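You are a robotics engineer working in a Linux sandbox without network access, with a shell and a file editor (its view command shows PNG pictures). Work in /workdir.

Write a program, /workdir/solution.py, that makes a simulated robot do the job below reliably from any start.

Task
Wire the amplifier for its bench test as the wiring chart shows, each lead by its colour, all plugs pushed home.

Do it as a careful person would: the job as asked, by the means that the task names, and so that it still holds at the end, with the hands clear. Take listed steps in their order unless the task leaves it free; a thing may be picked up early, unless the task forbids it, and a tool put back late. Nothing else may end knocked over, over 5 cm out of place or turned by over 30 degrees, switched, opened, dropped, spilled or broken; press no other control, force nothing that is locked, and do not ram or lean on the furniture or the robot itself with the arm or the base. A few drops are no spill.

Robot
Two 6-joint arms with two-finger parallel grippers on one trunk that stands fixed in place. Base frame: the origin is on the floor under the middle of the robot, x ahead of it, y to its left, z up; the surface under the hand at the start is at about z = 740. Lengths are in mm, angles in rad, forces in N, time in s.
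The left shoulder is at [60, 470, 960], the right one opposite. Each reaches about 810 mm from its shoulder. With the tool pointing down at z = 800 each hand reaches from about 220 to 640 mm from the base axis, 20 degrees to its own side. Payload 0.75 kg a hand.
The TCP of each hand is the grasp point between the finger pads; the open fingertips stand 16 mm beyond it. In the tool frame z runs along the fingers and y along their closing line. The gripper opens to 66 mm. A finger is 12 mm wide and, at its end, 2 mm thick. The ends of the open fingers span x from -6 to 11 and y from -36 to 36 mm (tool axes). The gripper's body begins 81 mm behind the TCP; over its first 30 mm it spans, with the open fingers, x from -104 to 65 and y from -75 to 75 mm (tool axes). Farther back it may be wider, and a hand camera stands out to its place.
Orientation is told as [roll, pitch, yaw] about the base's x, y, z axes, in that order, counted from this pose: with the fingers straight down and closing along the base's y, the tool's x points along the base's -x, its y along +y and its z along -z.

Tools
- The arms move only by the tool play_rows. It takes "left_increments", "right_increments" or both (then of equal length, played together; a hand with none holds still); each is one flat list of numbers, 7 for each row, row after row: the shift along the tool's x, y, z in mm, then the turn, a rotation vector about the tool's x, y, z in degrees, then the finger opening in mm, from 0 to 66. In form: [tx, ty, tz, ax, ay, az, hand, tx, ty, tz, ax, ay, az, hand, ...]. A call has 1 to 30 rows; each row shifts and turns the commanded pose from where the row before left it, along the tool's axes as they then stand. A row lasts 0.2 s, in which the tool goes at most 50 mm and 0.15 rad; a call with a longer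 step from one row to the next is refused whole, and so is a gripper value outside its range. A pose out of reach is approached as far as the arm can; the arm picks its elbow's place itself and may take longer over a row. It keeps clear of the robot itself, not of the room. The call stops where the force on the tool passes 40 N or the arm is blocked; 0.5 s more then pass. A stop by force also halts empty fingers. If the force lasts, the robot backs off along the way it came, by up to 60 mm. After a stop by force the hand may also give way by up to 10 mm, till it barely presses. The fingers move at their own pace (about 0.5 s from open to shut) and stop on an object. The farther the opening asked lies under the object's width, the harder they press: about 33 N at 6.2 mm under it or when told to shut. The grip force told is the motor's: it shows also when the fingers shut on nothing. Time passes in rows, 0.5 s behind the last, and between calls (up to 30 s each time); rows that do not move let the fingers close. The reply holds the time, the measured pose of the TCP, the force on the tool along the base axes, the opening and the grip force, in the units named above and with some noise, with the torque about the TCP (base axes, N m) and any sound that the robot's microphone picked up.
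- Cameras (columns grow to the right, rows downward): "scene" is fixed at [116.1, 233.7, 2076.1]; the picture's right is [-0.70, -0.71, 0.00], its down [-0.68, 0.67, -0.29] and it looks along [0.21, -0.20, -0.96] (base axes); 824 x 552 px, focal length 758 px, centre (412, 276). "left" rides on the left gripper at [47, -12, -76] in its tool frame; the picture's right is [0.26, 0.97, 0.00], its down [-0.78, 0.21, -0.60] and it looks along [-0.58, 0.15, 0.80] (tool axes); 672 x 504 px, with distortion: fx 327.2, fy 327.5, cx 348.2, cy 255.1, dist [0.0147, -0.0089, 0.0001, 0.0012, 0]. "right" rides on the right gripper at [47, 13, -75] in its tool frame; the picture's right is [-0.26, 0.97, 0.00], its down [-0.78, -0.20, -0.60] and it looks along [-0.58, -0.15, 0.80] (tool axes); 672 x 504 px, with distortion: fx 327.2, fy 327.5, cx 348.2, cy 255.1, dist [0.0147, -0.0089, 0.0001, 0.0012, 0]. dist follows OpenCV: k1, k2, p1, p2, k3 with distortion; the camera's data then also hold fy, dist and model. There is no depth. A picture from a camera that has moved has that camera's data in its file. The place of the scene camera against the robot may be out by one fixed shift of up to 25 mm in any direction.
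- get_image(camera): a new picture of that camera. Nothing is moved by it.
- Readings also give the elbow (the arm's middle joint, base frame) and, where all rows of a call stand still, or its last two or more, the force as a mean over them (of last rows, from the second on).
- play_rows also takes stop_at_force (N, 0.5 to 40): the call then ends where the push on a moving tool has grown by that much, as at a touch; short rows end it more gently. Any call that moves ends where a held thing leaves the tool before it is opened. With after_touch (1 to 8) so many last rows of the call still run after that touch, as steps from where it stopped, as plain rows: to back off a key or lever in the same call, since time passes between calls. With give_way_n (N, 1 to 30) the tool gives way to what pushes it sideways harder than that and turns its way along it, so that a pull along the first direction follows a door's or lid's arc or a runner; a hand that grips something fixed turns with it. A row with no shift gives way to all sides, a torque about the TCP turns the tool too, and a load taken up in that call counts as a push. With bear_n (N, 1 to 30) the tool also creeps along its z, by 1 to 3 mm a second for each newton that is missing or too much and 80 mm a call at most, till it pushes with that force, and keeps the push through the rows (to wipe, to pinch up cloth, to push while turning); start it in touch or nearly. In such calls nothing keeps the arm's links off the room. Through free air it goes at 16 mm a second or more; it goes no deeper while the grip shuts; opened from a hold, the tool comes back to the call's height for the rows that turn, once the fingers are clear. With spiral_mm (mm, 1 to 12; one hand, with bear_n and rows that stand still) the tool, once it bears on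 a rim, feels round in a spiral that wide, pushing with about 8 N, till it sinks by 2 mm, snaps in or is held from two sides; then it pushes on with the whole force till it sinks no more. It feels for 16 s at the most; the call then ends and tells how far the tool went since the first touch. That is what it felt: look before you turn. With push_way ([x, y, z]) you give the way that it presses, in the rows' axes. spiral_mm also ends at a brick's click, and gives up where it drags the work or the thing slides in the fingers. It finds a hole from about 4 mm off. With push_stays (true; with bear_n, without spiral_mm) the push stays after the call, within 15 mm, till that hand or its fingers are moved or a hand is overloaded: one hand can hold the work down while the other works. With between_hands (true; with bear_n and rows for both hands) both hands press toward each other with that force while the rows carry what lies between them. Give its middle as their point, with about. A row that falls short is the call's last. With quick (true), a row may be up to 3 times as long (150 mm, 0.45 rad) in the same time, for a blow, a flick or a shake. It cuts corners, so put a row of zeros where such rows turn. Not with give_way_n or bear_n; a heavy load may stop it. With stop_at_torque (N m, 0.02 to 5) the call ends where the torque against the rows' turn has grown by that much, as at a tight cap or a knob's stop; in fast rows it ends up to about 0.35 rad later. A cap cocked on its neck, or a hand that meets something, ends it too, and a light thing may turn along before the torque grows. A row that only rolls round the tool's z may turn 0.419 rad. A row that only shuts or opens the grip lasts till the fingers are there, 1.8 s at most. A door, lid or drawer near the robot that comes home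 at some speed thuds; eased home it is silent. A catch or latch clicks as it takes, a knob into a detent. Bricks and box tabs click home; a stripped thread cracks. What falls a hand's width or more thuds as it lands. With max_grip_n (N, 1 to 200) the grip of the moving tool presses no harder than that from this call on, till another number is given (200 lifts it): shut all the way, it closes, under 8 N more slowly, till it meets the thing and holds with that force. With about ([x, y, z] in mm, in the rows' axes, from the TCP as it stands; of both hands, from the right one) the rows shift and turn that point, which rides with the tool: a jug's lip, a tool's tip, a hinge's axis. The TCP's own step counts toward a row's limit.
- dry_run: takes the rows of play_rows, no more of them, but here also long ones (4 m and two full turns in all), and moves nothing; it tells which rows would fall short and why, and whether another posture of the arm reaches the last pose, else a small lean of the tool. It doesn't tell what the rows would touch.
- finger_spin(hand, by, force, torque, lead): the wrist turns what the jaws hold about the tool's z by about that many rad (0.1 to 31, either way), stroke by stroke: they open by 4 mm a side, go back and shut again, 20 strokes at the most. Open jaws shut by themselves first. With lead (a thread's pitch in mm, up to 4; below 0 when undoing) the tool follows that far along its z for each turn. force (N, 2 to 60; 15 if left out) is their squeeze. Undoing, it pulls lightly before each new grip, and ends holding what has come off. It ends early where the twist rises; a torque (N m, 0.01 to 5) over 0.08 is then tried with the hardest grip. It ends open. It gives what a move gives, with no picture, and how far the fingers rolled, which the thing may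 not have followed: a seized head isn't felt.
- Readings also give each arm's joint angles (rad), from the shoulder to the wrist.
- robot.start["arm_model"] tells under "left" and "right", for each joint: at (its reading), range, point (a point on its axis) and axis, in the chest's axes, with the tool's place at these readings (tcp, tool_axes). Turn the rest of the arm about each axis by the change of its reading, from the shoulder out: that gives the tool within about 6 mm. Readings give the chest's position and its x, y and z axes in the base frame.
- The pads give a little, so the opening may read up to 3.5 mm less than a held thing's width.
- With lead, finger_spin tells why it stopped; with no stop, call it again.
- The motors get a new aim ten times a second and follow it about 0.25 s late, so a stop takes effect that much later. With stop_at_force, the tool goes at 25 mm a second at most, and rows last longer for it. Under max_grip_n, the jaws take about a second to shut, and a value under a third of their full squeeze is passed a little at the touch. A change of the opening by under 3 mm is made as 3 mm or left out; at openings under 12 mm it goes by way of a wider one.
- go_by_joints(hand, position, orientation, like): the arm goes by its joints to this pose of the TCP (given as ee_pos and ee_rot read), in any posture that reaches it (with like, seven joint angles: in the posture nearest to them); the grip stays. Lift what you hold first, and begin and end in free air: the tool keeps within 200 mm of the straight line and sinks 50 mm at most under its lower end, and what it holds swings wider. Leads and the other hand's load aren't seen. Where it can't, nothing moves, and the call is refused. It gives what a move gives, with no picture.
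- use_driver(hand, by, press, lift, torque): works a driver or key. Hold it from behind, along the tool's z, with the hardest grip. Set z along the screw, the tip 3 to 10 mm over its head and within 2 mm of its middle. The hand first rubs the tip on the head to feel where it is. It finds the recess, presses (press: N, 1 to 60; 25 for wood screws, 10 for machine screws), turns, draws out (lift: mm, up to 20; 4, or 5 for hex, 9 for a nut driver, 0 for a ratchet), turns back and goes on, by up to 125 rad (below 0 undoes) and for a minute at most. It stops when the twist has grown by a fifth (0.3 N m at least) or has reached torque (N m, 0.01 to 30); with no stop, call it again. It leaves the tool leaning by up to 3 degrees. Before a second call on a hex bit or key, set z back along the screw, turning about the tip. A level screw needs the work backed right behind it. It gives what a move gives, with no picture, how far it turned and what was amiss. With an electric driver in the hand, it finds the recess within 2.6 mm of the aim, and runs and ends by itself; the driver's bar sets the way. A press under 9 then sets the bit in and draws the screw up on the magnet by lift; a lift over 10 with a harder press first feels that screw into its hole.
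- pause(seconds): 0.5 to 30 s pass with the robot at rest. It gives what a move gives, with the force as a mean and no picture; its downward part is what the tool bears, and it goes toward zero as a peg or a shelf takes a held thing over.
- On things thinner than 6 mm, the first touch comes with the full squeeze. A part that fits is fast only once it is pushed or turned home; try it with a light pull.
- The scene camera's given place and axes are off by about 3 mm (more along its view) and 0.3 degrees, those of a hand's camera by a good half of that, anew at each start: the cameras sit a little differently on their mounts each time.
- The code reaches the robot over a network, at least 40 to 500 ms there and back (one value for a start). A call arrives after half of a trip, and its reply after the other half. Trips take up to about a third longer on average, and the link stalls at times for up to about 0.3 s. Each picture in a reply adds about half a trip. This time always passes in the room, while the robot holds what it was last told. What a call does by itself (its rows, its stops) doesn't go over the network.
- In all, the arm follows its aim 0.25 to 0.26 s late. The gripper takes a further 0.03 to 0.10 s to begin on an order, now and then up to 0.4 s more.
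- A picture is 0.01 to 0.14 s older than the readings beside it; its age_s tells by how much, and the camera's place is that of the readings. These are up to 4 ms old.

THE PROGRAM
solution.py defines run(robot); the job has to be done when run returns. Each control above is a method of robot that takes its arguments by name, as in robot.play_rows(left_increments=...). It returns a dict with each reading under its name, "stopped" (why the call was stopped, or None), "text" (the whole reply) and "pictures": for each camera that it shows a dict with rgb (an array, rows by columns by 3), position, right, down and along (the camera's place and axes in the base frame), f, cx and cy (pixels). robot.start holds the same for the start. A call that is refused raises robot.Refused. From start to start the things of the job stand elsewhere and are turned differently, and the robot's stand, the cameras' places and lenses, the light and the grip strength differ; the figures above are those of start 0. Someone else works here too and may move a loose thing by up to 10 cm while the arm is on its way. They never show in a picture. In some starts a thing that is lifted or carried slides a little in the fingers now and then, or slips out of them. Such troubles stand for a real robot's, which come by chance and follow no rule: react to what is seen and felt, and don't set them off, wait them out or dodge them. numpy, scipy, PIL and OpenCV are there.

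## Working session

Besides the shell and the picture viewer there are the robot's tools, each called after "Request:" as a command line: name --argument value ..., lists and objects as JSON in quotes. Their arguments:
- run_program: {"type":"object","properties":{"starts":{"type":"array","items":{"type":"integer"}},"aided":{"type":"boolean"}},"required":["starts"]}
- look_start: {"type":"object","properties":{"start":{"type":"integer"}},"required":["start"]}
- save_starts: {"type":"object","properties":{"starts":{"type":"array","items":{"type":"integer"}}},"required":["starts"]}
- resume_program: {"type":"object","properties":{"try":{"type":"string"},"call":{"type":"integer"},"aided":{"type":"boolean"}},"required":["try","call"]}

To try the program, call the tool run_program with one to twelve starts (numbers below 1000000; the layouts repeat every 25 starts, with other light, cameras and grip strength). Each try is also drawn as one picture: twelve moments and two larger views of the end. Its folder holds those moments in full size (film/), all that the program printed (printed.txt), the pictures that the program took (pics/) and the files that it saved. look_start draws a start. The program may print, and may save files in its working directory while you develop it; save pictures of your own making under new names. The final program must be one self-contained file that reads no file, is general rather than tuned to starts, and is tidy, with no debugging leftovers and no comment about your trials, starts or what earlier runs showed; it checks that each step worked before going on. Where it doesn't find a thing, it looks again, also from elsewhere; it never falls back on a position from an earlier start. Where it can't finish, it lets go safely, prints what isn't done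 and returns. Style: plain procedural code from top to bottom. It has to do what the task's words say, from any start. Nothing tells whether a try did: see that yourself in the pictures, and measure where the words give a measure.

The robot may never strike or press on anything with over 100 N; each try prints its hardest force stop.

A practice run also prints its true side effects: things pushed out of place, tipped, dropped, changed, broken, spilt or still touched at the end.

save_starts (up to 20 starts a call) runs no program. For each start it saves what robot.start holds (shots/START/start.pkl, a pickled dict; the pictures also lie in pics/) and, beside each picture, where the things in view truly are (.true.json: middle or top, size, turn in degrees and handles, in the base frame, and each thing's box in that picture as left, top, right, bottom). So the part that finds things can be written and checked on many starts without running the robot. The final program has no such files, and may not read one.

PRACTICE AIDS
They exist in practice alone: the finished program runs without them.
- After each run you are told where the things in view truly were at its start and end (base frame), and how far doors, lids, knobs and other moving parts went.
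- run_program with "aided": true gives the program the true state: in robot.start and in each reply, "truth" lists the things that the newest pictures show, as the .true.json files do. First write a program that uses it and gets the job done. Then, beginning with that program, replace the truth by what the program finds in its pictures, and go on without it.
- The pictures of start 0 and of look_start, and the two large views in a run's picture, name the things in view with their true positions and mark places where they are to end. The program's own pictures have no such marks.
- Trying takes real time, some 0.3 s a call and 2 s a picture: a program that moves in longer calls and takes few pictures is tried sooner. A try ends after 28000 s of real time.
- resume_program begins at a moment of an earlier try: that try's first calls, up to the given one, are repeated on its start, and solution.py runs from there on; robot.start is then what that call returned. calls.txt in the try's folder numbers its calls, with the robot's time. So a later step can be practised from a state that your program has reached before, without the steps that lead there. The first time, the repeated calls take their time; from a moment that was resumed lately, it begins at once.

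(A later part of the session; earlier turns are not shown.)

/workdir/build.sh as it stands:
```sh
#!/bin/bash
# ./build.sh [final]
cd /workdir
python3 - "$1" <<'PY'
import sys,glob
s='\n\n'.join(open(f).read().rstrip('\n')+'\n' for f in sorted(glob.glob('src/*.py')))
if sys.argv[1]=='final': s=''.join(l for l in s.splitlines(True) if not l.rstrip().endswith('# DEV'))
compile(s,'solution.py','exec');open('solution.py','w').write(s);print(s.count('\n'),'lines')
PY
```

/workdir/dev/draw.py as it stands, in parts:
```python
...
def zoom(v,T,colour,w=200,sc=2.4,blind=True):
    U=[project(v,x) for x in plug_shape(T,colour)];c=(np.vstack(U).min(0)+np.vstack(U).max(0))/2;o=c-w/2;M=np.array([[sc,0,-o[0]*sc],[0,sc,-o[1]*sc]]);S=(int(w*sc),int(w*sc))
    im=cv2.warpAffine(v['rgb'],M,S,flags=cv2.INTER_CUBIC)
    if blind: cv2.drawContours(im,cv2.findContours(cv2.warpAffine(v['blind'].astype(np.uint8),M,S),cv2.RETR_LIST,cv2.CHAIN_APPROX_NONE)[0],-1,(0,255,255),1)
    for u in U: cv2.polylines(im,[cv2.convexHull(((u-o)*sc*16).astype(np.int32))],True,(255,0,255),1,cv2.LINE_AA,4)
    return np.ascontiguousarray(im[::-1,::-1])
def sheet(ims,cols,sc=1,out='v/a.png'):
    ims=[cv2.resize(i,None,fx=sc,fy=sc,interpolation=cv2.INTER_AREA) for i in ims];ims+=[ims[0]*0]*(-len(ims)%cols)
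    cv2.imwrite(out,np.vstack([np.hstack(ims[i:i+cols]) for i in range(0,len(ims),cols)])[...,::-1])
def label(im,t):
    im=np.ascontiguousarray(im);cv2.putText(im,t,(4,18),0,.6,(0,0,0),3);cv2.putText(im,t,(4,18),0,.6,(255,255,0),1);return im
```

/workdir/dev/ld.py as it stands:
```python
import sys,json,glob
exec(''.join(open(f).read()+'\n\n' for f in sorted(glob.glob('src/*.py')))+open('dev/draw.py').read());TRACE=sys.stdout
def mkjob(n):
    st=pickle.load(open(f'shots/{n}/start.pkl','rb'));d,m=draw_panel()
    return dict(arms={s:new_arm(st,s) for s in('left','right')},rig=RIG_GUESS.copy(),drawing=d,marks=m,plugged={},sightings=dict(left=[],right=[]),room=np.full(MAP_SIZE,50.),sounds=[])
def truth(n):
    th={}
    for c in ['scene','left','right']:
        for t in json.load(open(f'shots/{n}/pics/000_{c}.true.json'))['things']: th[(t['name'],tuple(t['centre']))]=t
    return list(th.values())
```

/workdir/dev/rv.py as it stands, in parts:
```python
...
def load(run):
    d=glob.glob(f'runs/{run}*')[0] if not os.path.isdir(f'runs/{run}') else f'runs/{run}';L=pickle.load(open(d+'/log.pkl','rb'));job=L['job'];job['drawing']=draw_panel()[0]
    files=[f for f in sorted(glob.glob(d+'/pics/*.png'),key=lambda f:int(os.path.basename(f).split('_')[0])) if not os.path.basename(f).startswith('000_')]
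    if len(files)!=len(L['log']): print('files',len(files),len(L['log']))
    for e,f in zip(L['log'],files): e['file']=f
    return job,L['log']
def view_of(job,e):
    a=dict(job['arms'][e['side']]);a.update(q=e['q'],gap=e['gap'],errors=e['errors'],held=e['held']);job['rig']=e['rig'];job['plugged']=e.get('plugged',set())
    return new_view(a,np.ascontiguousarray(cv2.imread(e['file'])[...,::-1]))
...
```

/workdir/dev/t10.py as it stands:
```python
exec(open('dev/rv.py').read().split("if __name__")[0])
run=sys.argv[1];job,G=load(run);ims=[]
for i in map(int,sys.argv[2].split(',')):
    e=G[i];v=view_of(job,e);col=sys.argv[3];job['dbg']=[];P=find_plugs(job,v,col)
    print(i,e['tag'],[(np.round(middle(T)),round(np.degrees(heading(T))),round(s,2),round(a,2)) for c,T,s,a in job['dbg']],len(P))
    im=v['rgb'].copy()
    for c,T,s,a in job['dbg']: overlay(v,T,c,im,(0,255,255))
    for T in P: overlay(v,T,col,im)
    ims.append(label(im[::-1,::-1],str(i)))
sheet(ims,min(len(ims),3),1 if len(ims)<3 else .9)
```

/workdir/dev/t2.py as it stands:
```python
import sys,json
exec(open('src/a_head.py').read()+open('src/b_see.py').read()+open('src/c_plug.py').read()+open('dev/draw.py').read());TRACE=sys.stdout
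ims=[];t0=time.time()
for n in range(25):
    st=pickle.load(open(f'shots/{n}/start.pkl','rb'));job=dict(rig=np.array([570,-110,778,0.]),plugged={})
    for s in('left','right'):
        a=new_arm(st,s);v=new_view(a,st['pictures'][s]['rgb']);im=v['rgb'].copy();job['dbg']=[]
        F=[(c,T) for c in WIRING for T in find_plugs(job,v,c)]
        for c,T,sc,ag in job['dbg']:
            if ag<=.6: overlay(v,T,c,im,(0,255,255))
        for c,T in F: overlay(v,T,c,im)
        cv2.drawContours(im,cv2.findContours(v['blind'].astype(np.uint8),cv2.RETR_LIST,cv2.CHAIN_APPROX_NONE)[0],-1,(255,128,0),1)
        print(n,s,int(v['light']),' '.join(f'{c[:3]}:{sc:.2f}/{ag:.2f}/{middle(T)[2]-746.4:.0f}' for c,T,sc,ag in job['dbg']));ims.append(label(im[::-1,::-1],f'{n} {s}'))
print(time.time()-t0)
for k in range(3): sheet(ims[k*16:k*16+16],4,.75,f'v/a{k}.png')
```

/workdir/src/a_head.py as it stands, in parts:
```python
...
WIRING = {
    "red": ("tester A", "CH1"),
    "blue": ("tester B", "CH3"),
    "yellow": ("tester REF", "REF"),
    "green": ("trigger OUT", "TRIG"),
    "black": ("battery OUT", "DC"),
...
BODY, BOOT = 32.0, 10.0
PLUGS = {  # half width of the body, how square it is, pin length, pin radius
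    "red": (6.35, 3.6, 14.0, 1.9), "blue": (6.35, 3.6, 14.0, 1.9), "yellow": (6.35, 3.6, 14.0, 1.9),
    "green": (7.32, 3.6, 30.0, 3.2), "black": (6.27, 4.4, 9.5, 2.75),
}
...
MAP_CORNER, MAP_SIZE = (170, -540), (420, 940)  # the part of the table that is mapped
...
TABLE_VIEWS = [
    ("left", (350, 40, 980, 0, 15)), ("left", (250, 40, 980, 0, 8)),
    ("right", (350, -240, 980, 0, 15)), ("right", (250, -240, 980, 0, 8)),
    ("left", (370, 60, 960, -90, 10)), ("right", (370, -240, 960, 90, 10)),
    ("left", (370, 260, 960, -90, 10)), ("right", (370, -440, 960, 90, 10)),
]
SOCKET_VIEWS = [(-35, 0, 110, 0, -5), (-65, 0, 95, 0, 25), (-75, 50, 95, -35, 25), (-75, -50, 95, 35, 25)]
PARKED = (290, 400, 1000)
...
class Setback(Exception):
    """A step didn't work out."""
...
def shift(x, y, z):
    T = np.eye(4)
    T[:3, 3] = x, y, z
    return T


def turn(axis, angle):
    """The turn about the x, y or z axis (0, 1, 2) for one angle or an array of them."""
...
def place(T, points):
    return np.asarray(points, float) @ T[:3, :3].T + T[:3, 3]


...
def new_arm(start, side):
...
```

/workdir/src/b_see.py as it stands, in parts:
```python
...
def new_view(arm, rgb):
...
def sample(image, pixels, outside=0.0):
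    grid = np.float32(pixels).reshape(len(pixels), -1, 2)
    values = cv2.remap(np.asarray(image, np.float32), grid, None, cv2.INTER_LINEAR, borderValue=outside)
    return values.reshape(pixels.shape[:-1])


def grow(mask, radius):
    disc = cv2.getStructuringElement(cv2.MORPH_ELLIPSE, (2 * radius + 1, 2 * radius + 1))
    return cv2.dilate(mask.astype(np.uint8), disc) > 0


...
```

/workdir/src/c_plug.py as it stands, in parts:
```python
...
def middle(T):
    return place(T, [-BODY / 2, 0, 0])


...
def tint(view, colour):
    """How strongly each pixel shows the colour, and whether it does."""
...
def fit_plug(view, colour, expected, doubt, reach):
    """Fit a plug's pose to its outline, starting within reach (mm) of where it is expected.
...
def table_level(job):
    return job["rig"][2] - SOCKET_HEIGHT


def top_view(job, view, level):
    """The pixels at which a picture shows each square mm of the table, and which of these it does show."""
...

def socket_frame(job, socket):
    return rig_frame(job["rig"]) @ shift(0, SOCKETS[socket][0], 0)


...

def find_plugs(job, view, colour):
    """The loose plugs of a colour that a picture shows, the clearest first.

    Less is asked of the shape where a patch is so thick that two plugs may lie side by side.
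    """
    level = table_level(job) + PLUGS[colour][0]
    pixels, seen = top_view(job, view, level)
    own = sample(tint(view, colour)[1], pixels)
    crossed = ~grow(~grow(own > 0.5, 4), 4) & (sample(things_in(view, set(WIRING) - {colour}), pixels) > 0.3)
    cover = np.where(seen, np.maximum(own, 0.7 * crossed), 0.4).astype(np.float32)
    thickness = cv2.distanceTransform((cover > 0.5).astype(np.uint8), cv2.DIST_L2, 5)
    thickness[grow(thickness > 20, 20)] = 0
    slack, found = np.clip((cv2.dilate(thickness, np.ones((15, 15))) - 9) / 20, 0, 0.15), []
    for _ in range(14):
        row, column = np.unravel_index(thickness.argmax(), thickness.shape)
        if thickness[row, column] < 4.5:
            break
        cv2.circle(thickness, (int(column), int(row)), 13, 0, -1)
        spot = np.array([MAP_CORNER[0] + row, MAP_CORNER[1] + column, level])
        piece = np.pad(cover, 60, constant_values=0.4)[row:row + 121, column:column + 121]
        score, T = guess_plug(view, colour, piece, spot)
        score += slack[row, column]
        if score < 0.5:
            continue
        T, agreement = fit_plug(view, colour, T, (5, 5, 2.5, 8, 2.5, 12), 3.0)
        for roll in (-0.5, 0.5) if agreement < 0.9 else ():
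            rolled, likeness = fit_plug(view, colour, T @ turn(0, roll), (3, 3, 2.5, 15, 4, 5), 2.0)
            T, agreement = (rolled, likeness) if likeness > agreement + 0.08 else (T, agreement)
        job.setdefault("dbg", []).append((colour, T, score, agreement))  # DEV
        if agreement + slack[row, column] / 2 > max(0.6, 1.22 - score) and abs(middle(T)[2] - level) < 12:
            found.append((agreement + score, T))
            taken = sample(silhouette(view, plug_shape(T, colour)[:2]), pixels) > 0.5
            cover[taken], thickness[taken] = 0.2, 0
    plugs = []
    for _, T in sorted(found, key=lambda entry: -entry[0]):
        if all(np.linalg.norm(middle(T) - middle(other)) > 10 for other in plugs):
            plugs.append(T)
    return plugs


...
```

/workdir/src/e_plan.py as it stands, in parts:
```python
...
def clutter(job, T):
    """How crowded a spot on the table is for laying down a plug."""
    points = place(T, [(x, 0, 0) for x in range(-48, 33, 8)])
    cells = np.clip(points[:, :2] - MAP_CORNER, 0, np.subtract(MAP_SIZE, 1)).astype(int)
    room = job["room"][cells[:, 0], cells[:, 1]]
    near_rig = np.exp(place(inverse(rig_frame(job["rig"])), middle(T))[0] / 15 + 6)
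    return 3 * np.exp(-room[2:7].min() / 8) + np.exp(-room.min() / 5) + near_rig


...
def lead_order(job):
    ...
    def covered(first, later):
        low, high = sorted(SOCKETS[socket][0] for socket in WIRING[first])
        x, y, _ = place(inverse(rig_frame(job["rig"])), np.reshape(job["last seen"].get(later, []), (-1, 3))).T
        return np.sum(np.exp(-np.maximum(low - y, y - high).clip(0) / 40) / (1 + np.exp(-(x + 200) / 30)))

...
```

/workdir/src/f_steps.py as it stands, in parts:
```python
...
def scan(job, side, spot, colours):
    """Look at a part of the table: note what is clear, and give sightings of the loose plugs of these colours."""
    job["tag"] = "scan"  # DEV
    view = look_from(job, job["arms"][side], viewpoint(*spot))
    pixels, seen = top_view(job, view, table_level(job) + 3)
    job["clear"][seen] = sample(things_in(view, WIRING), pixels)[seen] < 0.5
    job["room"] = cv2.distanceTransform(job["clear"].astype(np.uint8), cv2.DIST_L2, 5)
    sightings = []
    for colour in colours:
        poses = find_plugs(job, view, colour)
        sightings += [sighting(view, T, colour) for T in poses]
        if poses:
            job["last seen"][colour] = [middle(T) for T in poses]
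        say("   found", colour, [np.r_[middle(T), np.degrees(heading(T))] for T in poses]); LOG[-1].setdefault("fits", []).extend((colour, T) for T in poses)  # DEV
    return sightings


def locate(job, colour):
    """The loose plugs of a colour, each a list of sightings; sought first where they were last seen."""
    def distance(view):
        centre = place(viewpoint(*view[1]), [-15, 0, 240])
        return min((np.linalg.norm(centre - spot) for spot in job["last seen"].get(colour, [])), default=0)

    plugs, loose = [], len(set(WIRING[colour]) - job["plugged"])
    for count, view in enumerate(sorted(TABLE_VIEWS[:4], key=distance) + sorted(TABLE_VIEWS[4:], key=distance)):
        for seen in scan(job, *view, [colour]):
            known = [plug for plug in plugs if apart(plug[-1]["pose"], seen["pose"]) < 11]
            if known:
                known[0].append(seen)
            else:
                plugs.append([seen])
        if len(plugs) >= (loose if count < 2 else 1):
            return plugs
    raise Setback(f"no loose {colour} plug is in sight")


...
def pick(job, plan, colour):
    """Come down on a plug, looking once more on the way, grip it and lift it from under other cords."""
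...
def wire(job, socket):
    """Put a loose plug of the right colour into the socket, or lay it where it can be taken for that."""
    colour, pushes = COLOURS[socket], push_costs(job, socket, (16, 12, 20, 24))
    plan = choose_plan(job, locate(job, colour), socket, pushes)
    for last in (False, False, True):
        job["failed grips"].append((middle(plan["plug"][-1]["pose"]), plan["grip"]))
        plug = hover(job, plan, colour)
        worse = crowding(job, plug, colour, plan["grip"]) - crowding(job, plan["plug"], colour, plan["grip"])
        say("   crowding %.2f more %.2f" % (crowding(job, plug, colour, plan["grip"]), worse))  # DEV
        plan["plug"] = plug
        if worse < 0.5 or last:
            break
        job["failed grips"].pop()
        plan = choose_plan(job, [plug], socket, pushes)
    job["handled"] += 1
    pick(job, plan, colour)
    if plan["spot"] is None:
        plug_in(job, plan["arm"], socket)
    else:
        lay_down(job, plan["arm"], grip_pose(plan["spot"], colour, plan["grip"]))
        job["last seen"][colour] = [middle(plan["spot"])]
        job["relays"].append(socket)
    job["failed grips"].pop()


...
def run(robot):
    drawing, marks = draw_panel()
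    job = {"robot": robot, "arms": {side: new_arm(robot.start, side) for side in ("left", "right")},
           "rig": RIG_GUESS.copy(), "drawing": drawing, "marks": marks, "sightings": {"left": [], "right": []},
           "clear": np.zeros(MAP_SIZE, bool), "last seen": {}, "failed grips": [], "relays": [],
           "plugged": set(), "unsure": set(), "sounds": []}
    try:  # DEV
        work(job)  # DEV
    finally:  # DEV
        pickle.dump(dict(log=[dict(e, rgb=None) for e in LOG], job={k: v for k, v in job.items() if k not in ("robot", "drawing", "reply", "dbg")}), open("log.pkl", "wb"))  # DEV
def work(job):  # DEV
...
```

View /workdir/v/a.png

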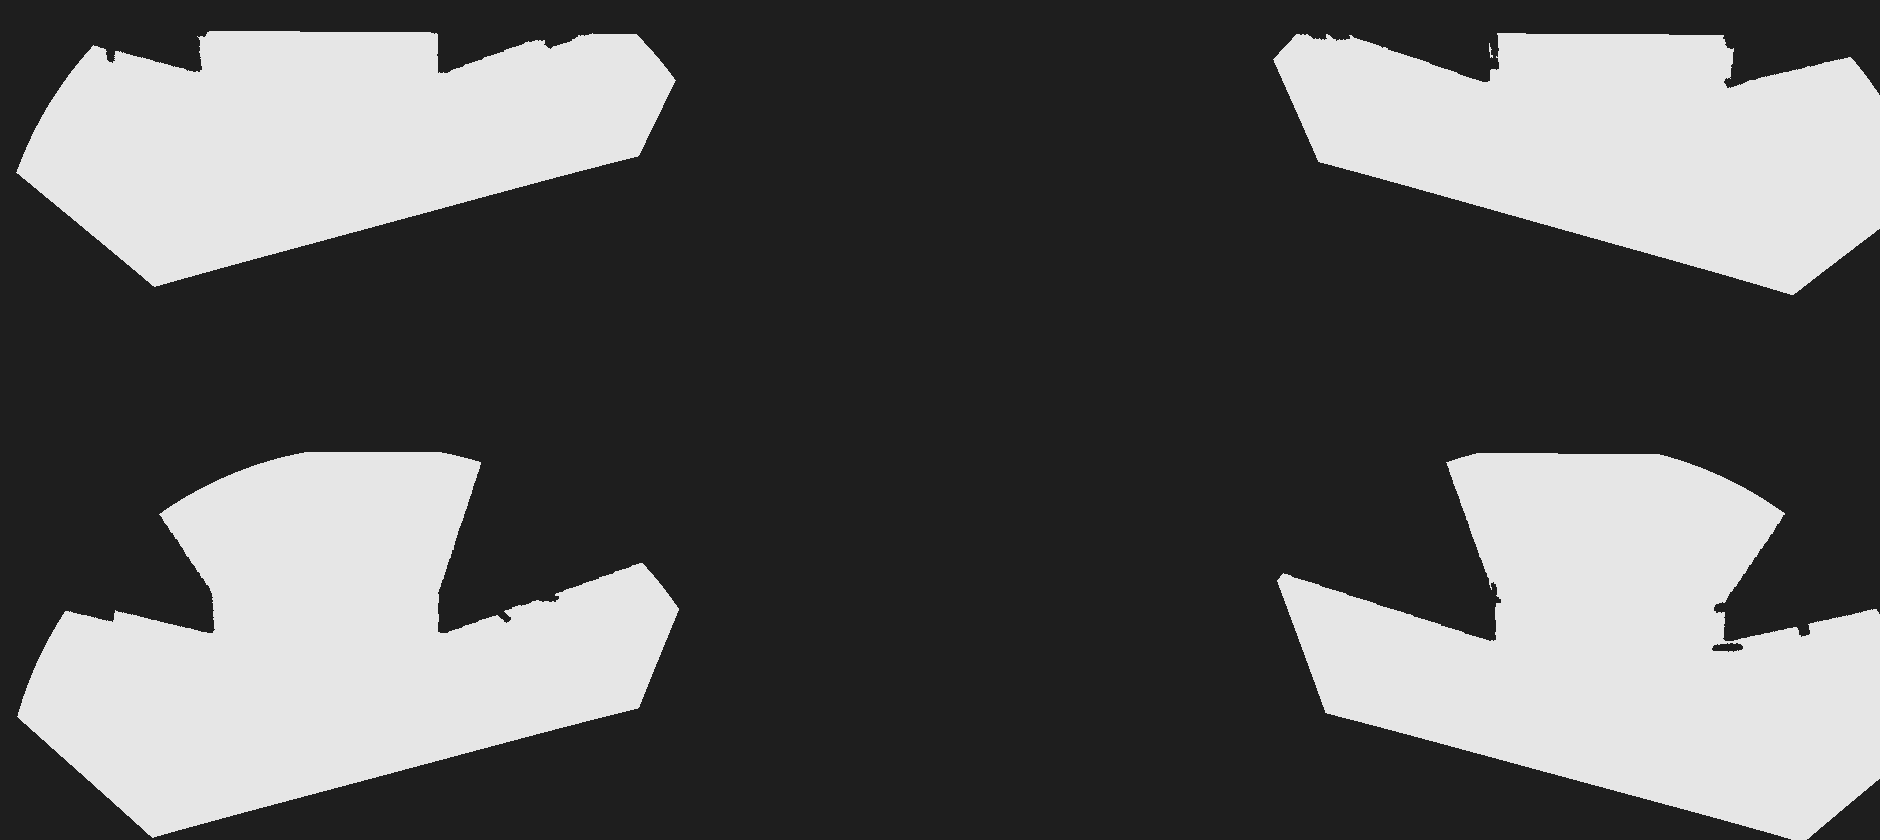

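```bash
cd /workdir && python3 - <<'EOF'
s=open('src/c_plug.py').read()
s=s.replace('''def socket_frame(job, socket):''','''def on_map(table_map, points):
    cells = np.clip(np.reshape(points, (-1, 3))[:, :2] - MAP_CORNER, 0, np.subtract(MAP_SIZE, 1)).astype(int)
    return table_map[cells[:, 0], cells[:, 1]]


def depth_within(mask):
    """How far each pixel of a mask lies from its edge."""
    return cv2.distanceTransform(mask.astype(np.uint8), cv2.DIST_L2, 5)


def socket_frame(job, socket):''',1)
s=s.replace("cv2.distanceTransform((cover > 0.5).astype(np.uint8), cv2.DIST_L2, 5)","depth_within(cover > 0.5)")
open('src/c_plug.py','w').write(s)
s=open('src/e_plan.py').read()
old=s[s.index('    points = place(T, [(x, 0, 0) for x in range(-48'):s.index('    near_rig = ')]
s=s.replace(old,'''    room = on_map(job["room"], place(T, [(x, 0, 0) for x in range(-48, 33, 8)]))
''')
open('src/e_plan.py','w').write(s)
s=open('src/f_steps.py').read()
s=s.replace('''    job["room"] = cv2.distanceTransform(job["clear"].astype(np.uint8), cv2.DIST_L2, 5)
''','''    job["room"], job["scopes"][side, spot] = depth_within(job["clear"]), depth_within(seen)
''')
old=s[s.index('    def distance(view):'):s.index('        for seen in scan(job, *view')]
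s=s.replace(old,'''    def promise(view):
        scope = job["scopes"].get(view, np.full(MAP_SIZE, 20))
        return on_map(scope, job["last seen"].get(colour, [])).clip(0, 70).sum()

    plugs, loose = [], len(set(WIRING[colour]) - job["plugged"])
    for count, view in enumerate(sorted(TABLE_VIEWS, key=promise, reverse=True)):
''')
s=s.replace('''            return plugs
    raise Setback(f"no loose''','''            job["last seen"][colour] = [middle(plug[-1]["pose"]) for plug in plugs]
            return plugs
    raise Setback(f"no loose''')
s=s.replace('''        if poses:
            job["last seen"][colour] = [middle(T) for T in poses]
''','''        if len(poses) >= len(job["last seen"][colour]):
            job["last seen"][colour] = [middle(T) for T in poses]
''')
s=s.replace('job["last seen"].get(colour, [])','job["last seen"][colour]')
s=s.replace('''        job["last seen"][colour] = [middle(plan["spot"])]
''','''        job["last seen"][colour].append(middle(plan["spot"]))
''')
s=s.replace('''           "clear": np.zeros(MAP_SIZE, bool), "last seen": {}, "failed grips": [], "relays": [],
           "plugged": set(), "unsure": set(), "sounds": []}''','''           "clear": np.zeros(MAP_SIZE, bool), "scopes": {}, "last seen": {colour: [] for colour in WIRING},
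           "failed grips": [], "relays": [], "plugged": set(), "unsure": set(), "sounds": []}''')
s=s.replace('''    job["handled"] += 1
    pick(job, plan, colour)
''','''    job["handled"] += 1
    pick(job, plan, colour)
    job["last seen"][colour] = [spot for spot in job["last seen"][colour]
                                if np.linalg.norm(spot - middle(plug[-1]["pose"])) > 12]
''')
s=s.replace('("robot", "drawing", "reply", "dbg")','("robot", "drawing", "reply", "dbg", "scopes")')
open('src/f_steps.py','w').write(s)
s=open('src/e_plan.py').read()
s=s.replace('job["last seen"].get(later, [])','job["last seen"][later]')
open('src/e_plan.py','w').write(s)
s=open('src/a_head.py').read()
s=s.replace('SOCKET_VIEWS = [','''# The same in a socket's frame.
SOCKET_VIEWS = [''')
open('src/a_head.py','w').write(s)
EOF
./build.sh; sed -n '/^def scan/,/^def unrolled/p' src/f_steps.py; python3 dev/t2.py | tail -52 | cut -c1-200
```

```text
1520 lines
def scan(job, side, spot, colours):
    """Look at a part of the table: note what is clear, and give sightings of the loose plugs of these colours."""
    job["tag"] = "scan"  # DEV
    view = look_from(job, job["arms"][side], viewpoint(*spot))
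    pixels, seen = top_view(job, view, table_level(job) + 3)
    job["clear"][seen] = sample(things_in(view, WIRING), pixels)[seen] < 0.5
    job["room"], job["scopes"][side, spot] = depth_within(job["clear"]), depth_within(seen)
    sightings = []
    for colour in colours:
        poses = find_plugs(job, view, colour)
        sightings += [sighting(view, T, colour) for T in poses]
        if len(poses) >= len(job["last seen"][colour]):
            job["last seen"][colour] = [middle(T) for T in poses]
        say("   found", colour, [np.r_[middle(T), np.degrees(heading(T))] for T in poses]); LOG[-1].setdefault("fits", []).extend((colour, T) for T in poses)  # DEV
    return sightings


def locate(job, colour):
    """The loose plugs of a colour, each a list of sightings; sought first where they were last seen."""
    def promise(view):
        scope = job["scopes"].get(view, np.full(MAP_SIZE, 20))
        return on_map(scope, job["last seen"][colour]).clip(0, 70).sum()

    plugs, loose = [], len(set(WIRING[colour]) - job["plugged"])
    for count, view in enumerate(sorted(TABLE_VIEWS, key=promise, reverse=True)):
        for seen in scan(job, *view, [colour]):
            known = [plug for plug in plugs if apart(plug[-1]["pose"], seen["pose"]) < 11]
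            if known:
                known[0].append(seen)
            else:
                plugs.append([seen])
        if len(plugs) >= (loose if count < 2 else 1):
            job["last seen"][colour] = [middle(plug[-1]["pose"]) for plug in plugs]
            return plugs
    raise Setback(f"no loose {colour} plug is in sight")


# ---------------------------------------------------------------- taking and laying down

def unrolled(held):
0 left 164 blu:0.66/1.00/-0 blu:0.69/1.00/-0 yel:0.77/0.95/-1
0 right 149 blu:0.67/0.88/-0 blu:0.67/0.90/-1 yel:0.58/0.74/0 bla:0.75/1.00/-0 bla:0.78/1.00/-0
1 left 174 blu:0.86/0.98/-0 blu:0.85/1.00/-1 yel:0.77/0.96/-1 yel:0.78/0.91/-1 bla:0.55/0.40/-0 bla:0.51/0.33/-0 bla:0.57/0.36/-0 bla:0.52/0.35/-0 bla:0.59/0.35/-0 bla:0.51/0.47/0 bla:0.69/1.00/-2 bla
1 right 215 blu:0.80/0.89/-1 blu:0.84/0.88/-1 gre:0.86/1.00/-0 gre:0.84/0.96/0
2 left 152 red:0.82/1.00/-1 red:0.83/0.96/-1 blu:0.79/0.92/-1 yel:0.86/0.91/-1 yel:0.81/0.85/-1 bla:0.60/0.98/-2
2 right 152 red:0.81/0.98/-1 red:0.57/0.77/-0 blu:0.79/0.89/-0 blu:0.78/0.97/-1 gre:0.68/0.87/0 gre:0.65/0.87/1 bla:0.55/0.47/0 bla:0.63/0.00/-0 bla:0.60/0.00/-0 bla:0.53/0.38/-0 bla:0.51/0.00/-0
3 left 149 red:0.81/0.98/-1 red:0.82/0.96/-1 blu:0.50/0.00/-0 yel:0.78/0.76/-1 gre:0.69/0.86/-0 bla:0.54/0.41/-0 bla:0.60/0.83/-0
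3 right 151 blu:0.59/0.95/-0 gre:0.75/0.89/0 gre:0.74/0.87/0 bla:0.51/0.37/1 bla:0.62/1.00/-1 bla:0.52/0.37/1 bla:0.51/0.37/1 bla:0.57/0.38/0
4 left 134 blu:0.72/0.93/-1 blu:0.68/0.95/-1 yel:0.86/0.95/-1 bla:0.55/0.42/-0
4 right 145 blu:0.60/0.91/-1 gre:0.68/0.86/0 bla:0.74/1.00/-0 bla:0.69/1.00/-1
5 left 190 red:0.86/0.93/-1 red:0.82/0.95/-1 blu:0.65/0.86/-1 blu:0.63/0.90/-1 yel:0.84/1.00/-1 yel:0.84/0.97/-2 bla:0.53/0.38/-0 bla:0.52/0.37/-0 bla:0.52/0.37/-0 bla:0.58/0.37/0 bla:0.53/0.45/-0 bla
5 right 169 red:0.85/0.93/-1 gre:0.83/0.89/0 gre:0.80/0.88/0 bla:0.80/1.00/-1
6 left 155 red:0.73/1.00/-1 red:0.69/1.00/-1 yel:0.64/0.89/0
6 right 154 red:0.51/0.72/-1 blu:0.60/0.82/-1 yel:0.76/0.93/-2 yel:0.72/0.89/-1 gre:0.73/0.91/0 gre:0.72/0.96/-1 bla:0.76/1.00/-1 bla:0.79/1.00/-1
7 left 163 red:0.73/1.00/-0 blu:0.88/0.98/-1 blu:0.89/0.96/-1 yel:0.73/0.88/-0
7 right 154 red:0.81/0.92/-1 red:0.68/0.97/-0 blu:0.80/0.82/0 gre:0.86/0.85/-0 gre:0.81/0.91/0 bla:0.64/1.00/-1
8 left 164 blu:0.63/0.40/-0 blu:0.60/0.45/-0 blu:0.56/0.44/-1 blu:0.50/0.42/-0 blu:0.53/0.44/-0 blu:0.63/0.40/-0
8 right 178 blu:0.69/0.98/-1 blu:0.55/0.95/1 yel:0.70/0.84/-0 bla:0.59/0.38/0 bla:0.59/0.38/0 bla:0.51/0.36/0 bla:0.52/0.36/-0 bla:0.57/0.36/0 bla:0.59/0.38/0 bla:0.54/0.48/-0 bla:0.80/0.98/-0 bla:0.5
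9 left 165 red:0.79/0.94/-1 blu:0.88/0.97/-1 blu:0.89/0.97/-1 yel:0.86/0.97/-1 bla:0.51/0.37/-0 bla:0.51/0.37/-0 bla:0.50/0.35/-0 bla:0.51/0.37/-0 bla:0.50/0.35/0
9 right 188 red:0.85/0.88/-0 red:0.66/0.89/-1 blu:0.82/0.94/-2 blu:0.83/0.98/-1 gre:0.84/1.00/0 gre:0.84/0.98/0 bla:0.59/1.00/-0
10 left 144 red:0.77/0.88/-1 red:0.86/0.88/-1 blu:0.63/0.43/-0 blu:0.55/0.00/-0 blu:0.58/0.00/-0 blu:0.63/0.43/-0 blu:0.50/0.41/-0 blu:0.51/0.00/-0 blu:0.50/0.41/-0 blu:0.51/0.00/-0 blu:0.75/0.98/-1 y
10 right 136 blu:0.55/0.89/0 yel:0.84/0.95/-1 yel:0.86/0.97/-2 gre:0.81/0.91/-0 gre:0.81/0.91/0 bla:0.82/1.00/-0 bla:0.79/1.00/-1
11 left 133 red:0.68/0.98/-1 blu:0.79/0.98/-1 blu:0.79/0.94/-1 yel:0.67/1.00/-0 yel:0.70/0.98/-0 bla:0.53/0.39/0 bla:0.53/0.37/0 bla:0.52/0.36/-0 bla:0.59/0.36/0 bla:0.54/0.44/0 bla:0.70/1.00/-0 bla:0
11 right 158 blu:0.87/0.94/-1 blu:0.88/0.92/-1 gre:0.79/0.96/-0 gre:0.78/0.93/0 bla:0.62/1.00/-0 bla:0.61/1.00/-0
12 left 190 red:0.67/0.96/-1 red:0.70/0.94/-1 blu:0.67/0.96/-1 blu:0.78/0.92/-2 yel:0.89/0.89/-2 bla:0.56/0.48/0 bla:0.59/0.36/-0 bla:0.56/0.37/-0 bla:0.77/1.00/-4 bla:0.75/0.86/-1
12 right 186 red:0.74/0.88/-0 red:0.72/0.81/-0 blu:0.60/0.83/-1 blu:0.66/0.84/-0 gre:0.76/0.96/-0 gre:0.52/0.72/0 bla:0.68/1.00/-0
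13 left 157 red:0.73/0.98/-1 red:0.76/0.97/-1 blu:0.79/0.97/-1 blu:0.81/0.99/-1 blu:0.53/0.40/0 blu:0.53/0.40/0 yel:0.69/0.95/-1
13 right 149 blu:0.54/0.62/-0 yel:0.69/0.81/-0 gre:0.67/0.97/0 gre:0.76/0.94/-0 bla:0.75/1.00/-1 bla:0.78/1.00/-1
14 left 156 red:0.64/0.91/-1 red:0.70/0.98/-1 yel:0.68/0.95/-1 yel:0.71/0.95/-1 bla:0.54/0.38/0 bla:0.53/0.38/0 bla:0.59/0.36/-0 bla:0.53/0.38/0 bla:0.53/0.38/0 bla:0.53/0.38/-0 bla:0.59/0.36/-0 bla:0
14 right 156 blu:0.64/0.86/-0 gre:0.83/0.94/-1 gre:0.80/0.83/-1
15 left 156 blu:0.79/0.98/-0 blu:0.77/0.96/-0 yel:0.72/0.88/-1 yel:0.69/0.86/-1 bla:0.53/0.38/-0 bla:0.53/0.38/-0 bla:0.53/0.37/-0 bla:0.53/0.37/-0 bla:0.53/0.37/-0 bla:0.54/0.35/-0 bla:0.51/0.41/-0 b
15 right 169 bla:0.71/1.00/-1 bla:0.69/1.00/-1
16 left 185 red:0.50/0.39/-0 red:0.70/0.94/-1 blu:0.50/0.47/0 blu:0.64/0.37/-0 blu:0.50/0.00/-0 blu:0.63/0.37/-0 blu:0.50/0.32/-0 blu:0.84/0.94/-1 bla:0.56/0.35/-0 bla:0.57/0.35/-0 bla:0.61/0.36/0 bla
16 right 210 yel:0.71/0.80/-0 yel:0.67/0.88/-0 bla:0.59/0.36/-0 bla:0.59/0.36/-0 bla:0.53/0.40/-0 bla:0.53/0.36/-0 bla:0.55/0.37/-0 bla:0.60/0.36/-0 bla:0.81/1.00/-1 bla:0.51/0.54/0 bla:0.50/0.54/0
17 left 158 blu:0.89/1.00/-1 yel:0.64/0.98/-1 yel:0.69/0.95/-0 bla:0.57/0.36/-0 bla:0.57/0.36/-0 bla:0.51/0.38/0 bla:0.56/0.36/0 bla:0.54/0.38/0 bla:0.57/0.36/-0 bla:0.52/0.48/0 bla:0.53/0.52/0 bla:0.
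17 right 168 blu:0.82/0.98/-1 yel:0.73/0.90/-1 yel:0.75/0.80/-0 bla:0.58/0.38/-0 bla:0.58/0.38/-0 bla:0.55/0.38/-0 bla:0.54/0.43/-0 bla:0.50/0.47/-0 bla:0.59/0.38/-0 bla:0.51/0.51/0
18 left 187 red:0.73/0.91/-0 blu:0.61/0.43/-0 blu:0.55/0.41/-0 blu:0.61/0.33/-0 blu:0.60/0.47/0 blu:0.72/0.95/-1 blu:0.61/0.43/-0 yel:0.86/0.99/-1
18 right 156 red:0.68/0.98/-1 blu:0.70/0.89/-1 bla:0.60/0.38/-0 bla:0.59/0.38/-0 bla:0.53/0.36/-0 bla:0.53/0.41/-0 bla:0.59/0.38/-0 bla:0.54/0.38/-0 bla:0.51/0.51/-0 bla:0.61/0.52/0 bla:0.62/1.00/-0 b
19 left 150 red:0.74/1.00/-1 red:0.69/0.93/-1 blu:0.66/0.96/-0 blu:0.65/0.94/-1 yel:0.75/0.92/-1 yel:0.69/0.94/-1 bla:0.54/0.36/0 bla:0.53/0.36/0 bla:0.54/0.35/-0 bla:0.52/0.38/0 bla:0.53/0.36/-0 bla:
19 right 164 gre:0.81/0.91/-1 gre:0.81/0.92/-1
20 left 188 red:0.66/0.90/-1 red:0.58/0.37/-0 blu:0.51/0.45/-0 blu:0.65/0.43/-0 blu:0.62/0.37/-0 blu:0.64/0.50/-1 blu:0.51/0.43/0 blu:0.64/0.43/-0 blu:0.56/0.50/-1 blu:0.80/0.93/-2 gre:0.78/0.86/-0 gr
20 right 189 gre:0.59/0.86/1 gre:0.83/0.99/-0 bla:0.51/0.41/-0 bla:0.61/0.45/0 bla:0.61/0.45/0
21 left 182 red:0.75/0.99/-0 red:0.64/0.84/-1 blu:0.72/0.98/-1 blu:0.70/0.98/-1 yel:0.89/0.92/-1 gre:0.82/0.86/0 gre:0.81/0.90/-0 bla:0.51/0.38/0 bla:0.60/0.38/1 bla:0.55/0.44/0 bla:0.51/0.47/0 bla:0.
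21 right 187 gre:0.89/1.00/0 gre:0.88/1.00/0 bla:0.71/1.00/-0 bla:0.52/0.38/0
22 left 182 red:0.79/0.96/-1 red:0.71/0.94/-1 yel:0.78/0.77/-0 bla:0.51/0.39/1 bla:0.51/0.37/-0 bla:0.54/0.36/0 bla:0.54/0.36/-0 bla:0.54/0.36/-0 bla:0.61/0.35/-0 bla:0.57/0.37/0 bla:0.56/0.37/0 bla:0
22 right 176 blu:0.83/0.94/-1 blu:0.52/0.93/-1 gre:0.53/0.88/1 bla:0.76/1.00/-0 bla:0.75/1.00/-0
23 left 155 red:0.77/1.00/-0 red:0.72/1.00/-1 blu:0.77/1.00/-0 blu:0.73/1.00/-0 yel:0.81/0.99/-1 yel:0.82/0.99/-1 gre:0.62/0.88/1 gre:0.77/0.91/2 bla:0.59/0.40/-0
23 right 152 yel:0.77/0.92/-1 yel:0.74/0.61/-1 gre:0.79/0.89/-0 bla:0.50/0.41/0
24 left 160 red:0.66/0.92/-1 blu:0.55/0.97/-1 blu:0.79/0.94/-1 yel:0.84/0.95/-1 yel:0.77/0.83/-0 bla:0.52/0.37/-0 bla:0.53/0.41/-0 bla:0.53/0.41/-0 bla:0.57/0.24/-0 bla:0.52/0.00/-0 bla:0.52/0.37/-0 b
24 right 138 yel:0.82/0.98/-1 yel:0.85/0.98/-1 bla:0.56/0.41/-0 bla:0.56/0.41/-0 bla:0.53/0.36/-0 bla:0.53/0.36/-0 bla:0.50/0.40/-0 bla:0.56/0.41/-0 bla:0.80/1.00/-0 bla:0.56/0.41/-0
46.57021617889404
```

```bash
cd /workdir && cat > dev/t13.py <<'EOF'
exec(open('dev/ld.py').read())
ims=[]
for n in range(25):
    st=pickle.load(open(f'shots/{n}/start.pkl','rb'));job=dict(rig=np.array([570,-110,778,0.]),plugged={})
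    for s in('left','right'):
        a=new_arm(st,s);v=new_view(a,st['pictures'][s]['rgb'])
        for c in WIRING:
            job['dbg']=[];P=find_plugs(job,v,c)
            for _,T,sc,ag in job['dbg']:
                acc=any(T is p for p in P)
                if (acc and (ag<.72 or len(P)>2)) or (not acc and ag>.52):
                    print(n,s,c,acc,round(float(sc),2),round(ag,2),middle(T));ims.append(label(zoom(v,T,c,120,2.5,False),f'{n} {s[0]} {c} {acc} {ag:.2f}'))
sheet(ims[:30],6)
EOF
python3 dev/t13.py
```

```text
1 left black False 0.51 0.63 [238.5  14.3 746.5]
5 left black False 0.51 0.54 [210.1 121.4 746.4]
5 left black False 0.5 0.54 [210.1 121.4 746.4]
6 right red True 0.51 0.72 [472.7 -28.5 745.5]
12 right green True 0.52 0.72 [ 531.6 -182.4  746.9]
13 right blue False 0.54 0.62 [366.9  38.  746.2]
14 left black False 0.52 0.52 [206.8 138.8 746.3]
14 left black False 0.52 0.54 [206.8 137.9 746.3]
16 right black False 0.51 0.54 [ 229.8 -241.9  746.4]
16 right black False 0.5 0.54 [ 229.8 -241.9  746.4]
17 left black False 0.53 0.52 [197.4 171.6 746.5]
17 left black False 0.53 0.52 [197.4 171.6 746.5]
18 right black False 0.61 0.52 [ 319.  -250.2  746.5]
19 left black False 0.52 0.52 [214.6 112.1 746.4]
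23 right yellow True 0.74 0.61 [372.8 -99.7 745.6]
```

View /workdir/v/a.png

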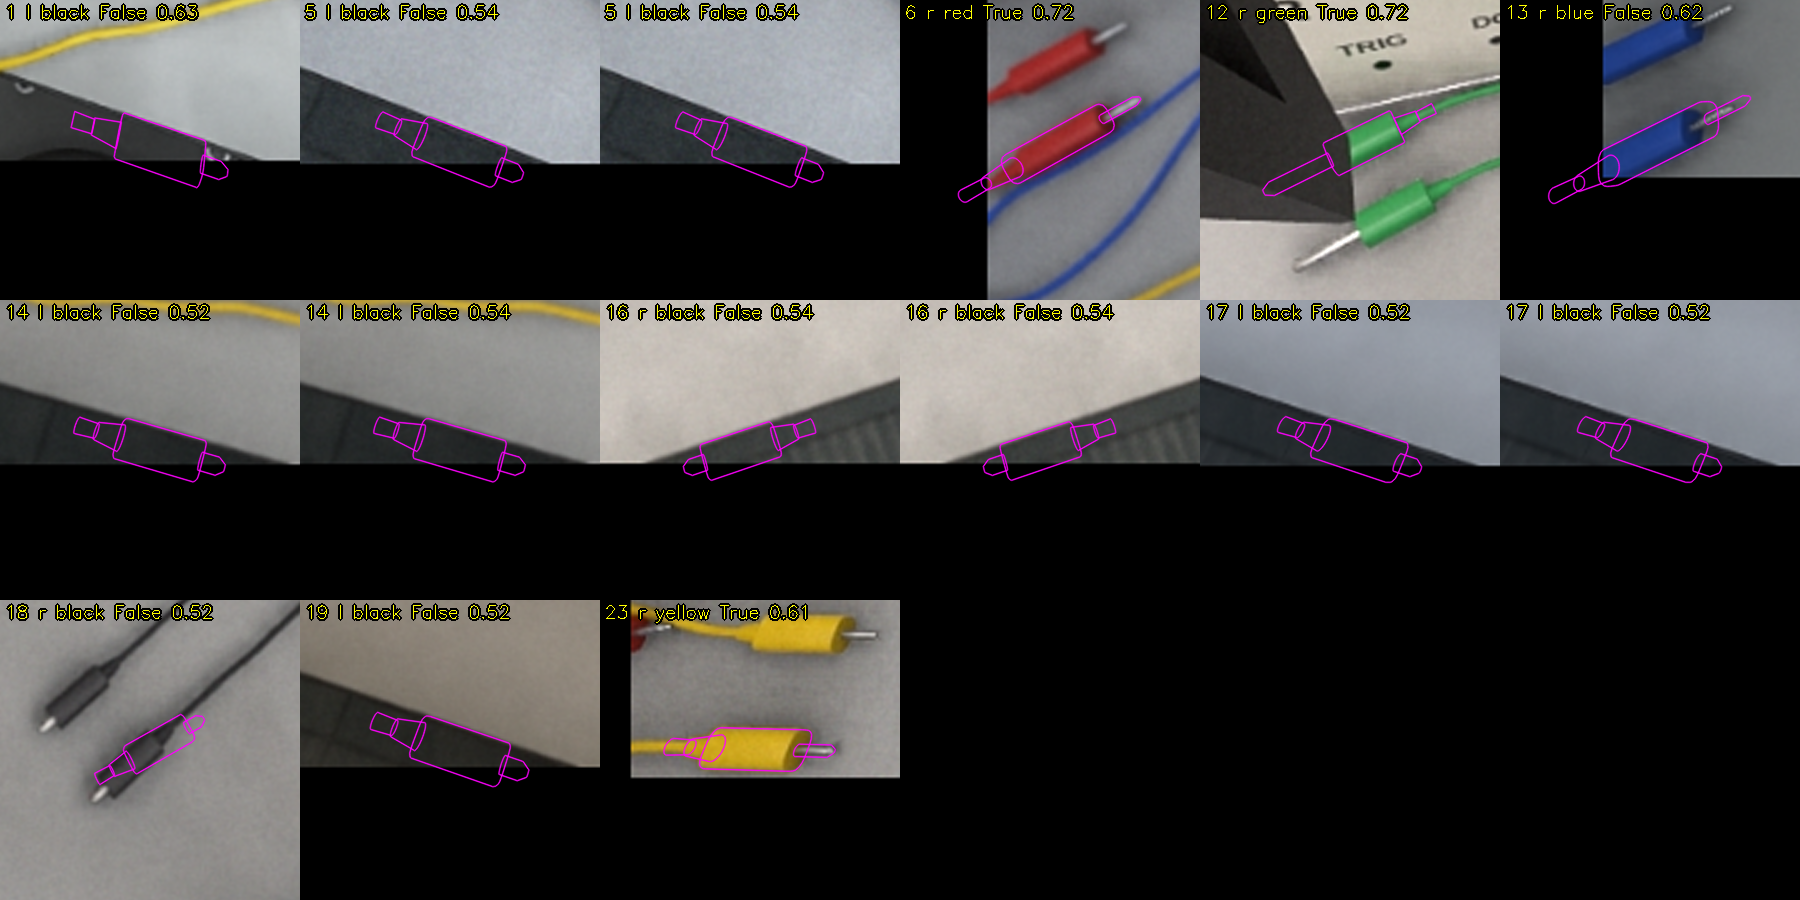

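```bash
cd /workdir && python3 - <<'EOF'
s=open('src/c_plug.py').read()
s=s.replace('''    thickness[grow(thickness > 20, 20)] = 0
''','''    _, patches = cv2.connectedComponents(np.uint8(thickness > 4.5))
    thickness[np.bincount(patches.ravel())[patches] > 1100] = 0
''')
s=s.replace('''    for _ in range(14):
        row, column = np.unravel_index(thickness.argmax(), thickness.shape)
        if thickness[row, column] < 4.5:''','''    for _ in range(20):
        row, column = np.unravel_index(thickness.argmax(), thickness.shape)
        if not thickness[row, column]:''')
open('src/c_plug.py','w').write(s)
EOF
python3 dev/t13.py; python3 dev/t10.py 013_start12 39,41,42,43,45,46 blue | cut -c1-50,150-400 | awk '{print $1,$NF}'; python3 - <<'EOF'
import re
exec(open('/workdir/dev/rv.py').read().split("if __name__")[0])
job,G=load('013_start12')
for i in (39,41,42,43,45,46):
    view=view_of(job,G[i]);colour='blue'
    level = table_level(job) + PLUGS[colour][0]
    pixels, seen = top_view(job, view, level)
    own = sample(tint(view, colour)[1], pixels)
    th=depth_within(np.where(seen, own, 0.4)>.5)
    _, patches = cv2.connectedComponents(np.uint8(th > 4.5));print(i,np.bincount(patches.ravel())[1:])
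EOF
```

```text
6 right red True 0.51 0.72 [472.7 -28.5 745.5]
8 left blue False 0.65 0.56 [ 401.1 -176.2  748.1]
12 right green True 0.52 0.72 [ 531.6 -182.4  746.9]
13 right blue False 0.54 0.62 [366.9  38.  746.2]
14 left black False 0.52 0.54 [206.8 137.9 746.3]
18 right black False 0.61 0.52 [ 319.  -250.2  746.5]
22 left black True 0.61 0.66 [ 378.8 -222.   743.4]
22 left black False 0.61 0.53 [ 346.5 -240.8  745.8]
23 right yellow True 0.74 0.61 [372.8 -99.7 745.6]
39 np.float64(0.36))
41 2
42 2
43 0.0
45 2
46 2
39 [662  11 115   1]
41 [199 151]
42 [635]
43 [664   4  96]
45 [192 159]
46 [823]
```

```bash
cd /workdir && sed -i 's/\[patches\] > 1100\]/[patches] > 1300]/' src/c_plug.py && python3 dev/t10.py 013_start12 39,43 blue | awk '{print $1,$NF}'; python3 dev/t13.py; ./build.sh
```

```text
39 2
43 2
6 right red True 0.51 0.72 [472.7 -28.5 745.5]
8 left blue False 0.65 0.56 [ 401.1 -176.2  748.1]
12 right green True 0.52 0.72 [ 531.6 -182.4  746.9]
13 right blue False 0.54 0.62 [366.9  38.  746.2]
14 left black False 0.52 0.54 [206.8 137.9 746.3]
18 right black False 0.61 0.52 [ 319.  -250.2  746.5]
22 left black True 0.61 0.66 [ 378.8 -222.   743.4]
22 left black False 0.61 0.53 [ 346.5 -240.8  745.8]
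23 right yellow True 0.74 0.61 [372.8 -99.7 745.6]
1521 lines
```

View /workdir/v/a.png

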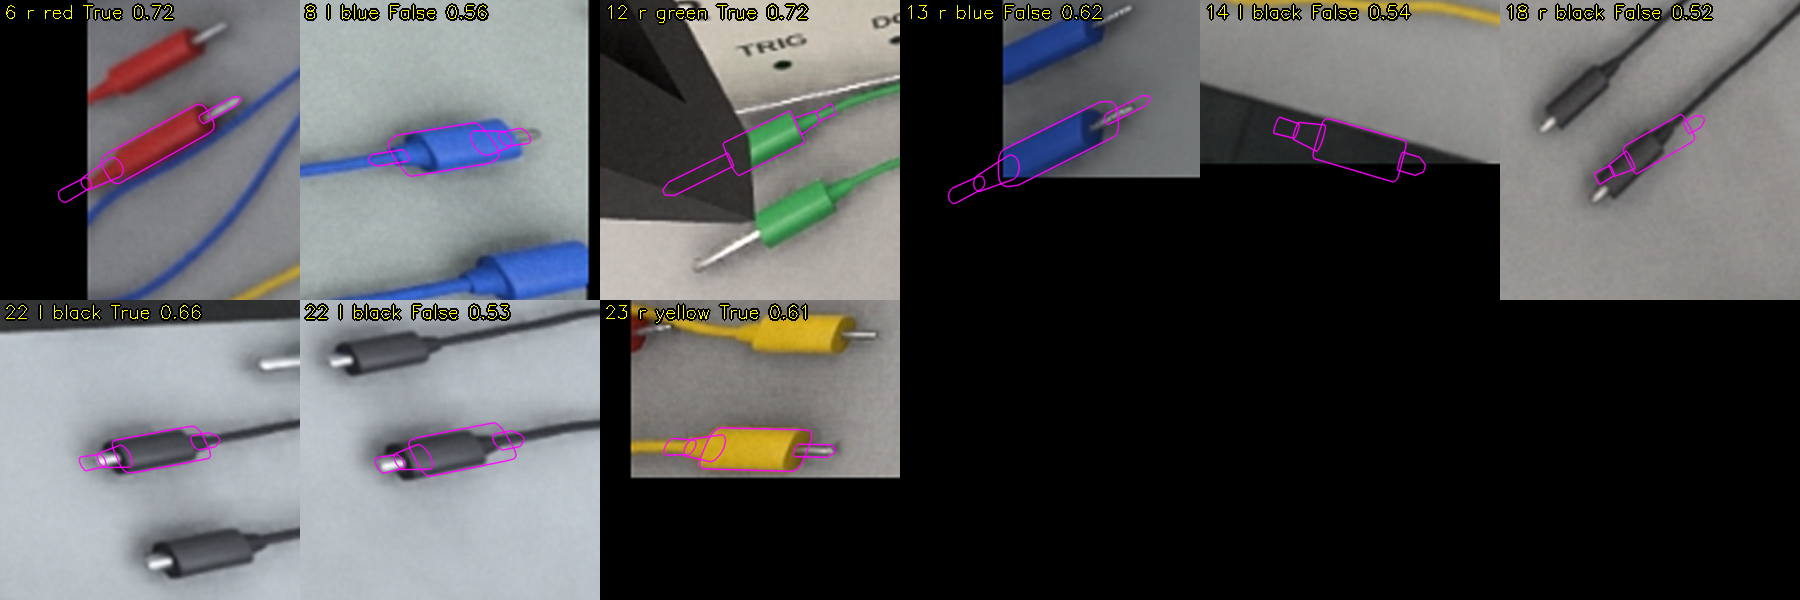

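```bash
cd /workdir && python3 - <<'EOF'
s=open('src/c_plug.py').read()
old=s[s.index('        T, agreement = fit_plug(view, colour, T, (5, 5, 2.5, 8, 2.5, 12), 3.0)'):s.index('        job.setdefault("dbg"')]
s=s.replace(old,'''        T, agreement = fit_lying_plug(view, colour, T)
''')
s=s.replace('''def find_plugs(job, view, colour):''','''def fit_lying_plug(view, colour, guess):
    """Fit a plug on the table; if it fits poorly, try it end for end and rolled too."""
    doubt = (5, 5, 2.5, 8, 2.5, 12)
    T, agreement = fit_plug(view, colour, guess, doubt, 3.0)
    if agreement < 0.8:
        other, likeness = fit_plug(view, colour, guess @ shift(-BODY - 4, 0, 0) @ turn(2, np.pi), doubt, 3.0)
        T, agreement = (other, likeness) if likeness > agreement + 0.12 else (T, agreement)
    for roll in (-0.5, 0.5) if agreement < 0.9 else ():
        other, likeness = fit_plug(view, colour, T @ turn(0, roll), (3, 3, 2.5, 15, 4, 5), 2.0)
        T, agreement = (other, likeness) if likeness > agreement + 0.08 else (T, agreement)
    return T, agreement


def find_plugs(job, view, colour):''')
open('src/c_plug.py','w').write(s)
EOF
python3 dev/t10.py 013_start12 39,41,42,43,45,46 blue | awk '{print $1,$NF}'; python3 dev/t13.py; ./build.sh
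```

```text
39 2
41 2
42 2
43 2
45 2
46 2
6 right red False 0.51 0.66 [472.5 -26.8 744.8]
8 left blue False 0.65 0.56 [ 401.1 -176.2  748.1]
12 right green True 0.52 0.72 [ 531.6 -182.4  746.9]
13 right blue False 0.54 0.62 [366.9  38.  746.2]
14 left black False 0.52 0.54 [206.8 137.9 746.3]
23 right yellow True 0.74 0.61 [372.8 -99.7 745.6]
1531 lines
```

```bash
cd /workdir && python3 - <<'EOF'
s=open('src/c_plug.py').read()
a=s.index('def fit_lying_plug');b=s.index('def find_plugs')
s=s[:a]+'''def fit_lying_plug(view, colour, guess):
    """Fit a plug on the table; if it fits poorly, try it rolled and end for end too."""
    doubt = (5, 5, 2.5, 8, 2.5, 12)
    T, agreement = fit_plug(view, colour, guess, doubt, 3.0)
    for roll in (-0.5, 0.5) if agreement < 0.9 else ():
        other, likeness = fit_plug(view, colour, T @ turn(0, roll), (3, 3, 2.5, 15, 4, 5), 2.0)
        T, agreement = (other, likeness) if likeness > agreement + 0.08 else (T, agreement)
    for slide in (3, 8) if agreement < 0.8 else ():
        other, likeness = fit_plug(view, colour, guess @ shift(-BODY - slide, 0, 0) @ turn(2, np.pi), doubt, 3.0)
        T, agreement = (other, likeness) if likeness > agreement + 0.12 else (T, agreement)
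    return T, agreement


'''+s[b:]
open('src/c_plug.py','w').write(s)
EOF
python3 dev/t13.py; ./build.sh
```

```text
6 right red True 0.51 0.72 [472.7 -28.5 745.5]
12 right green True 0.52 0.72 [ 531.6 -182.4  746.9]
13 right blue False 0.54 0.62 [366.9  38.  746.2]
14 left black False 0.52 0.54 [206.8 137.9 746.3]
22 left black True 0.61 0.67 [ 343.7 -234.8  744.9]
23 right yellow True 0.74 0.61 [372.8 -99.7 745.6]
1531 lines
```

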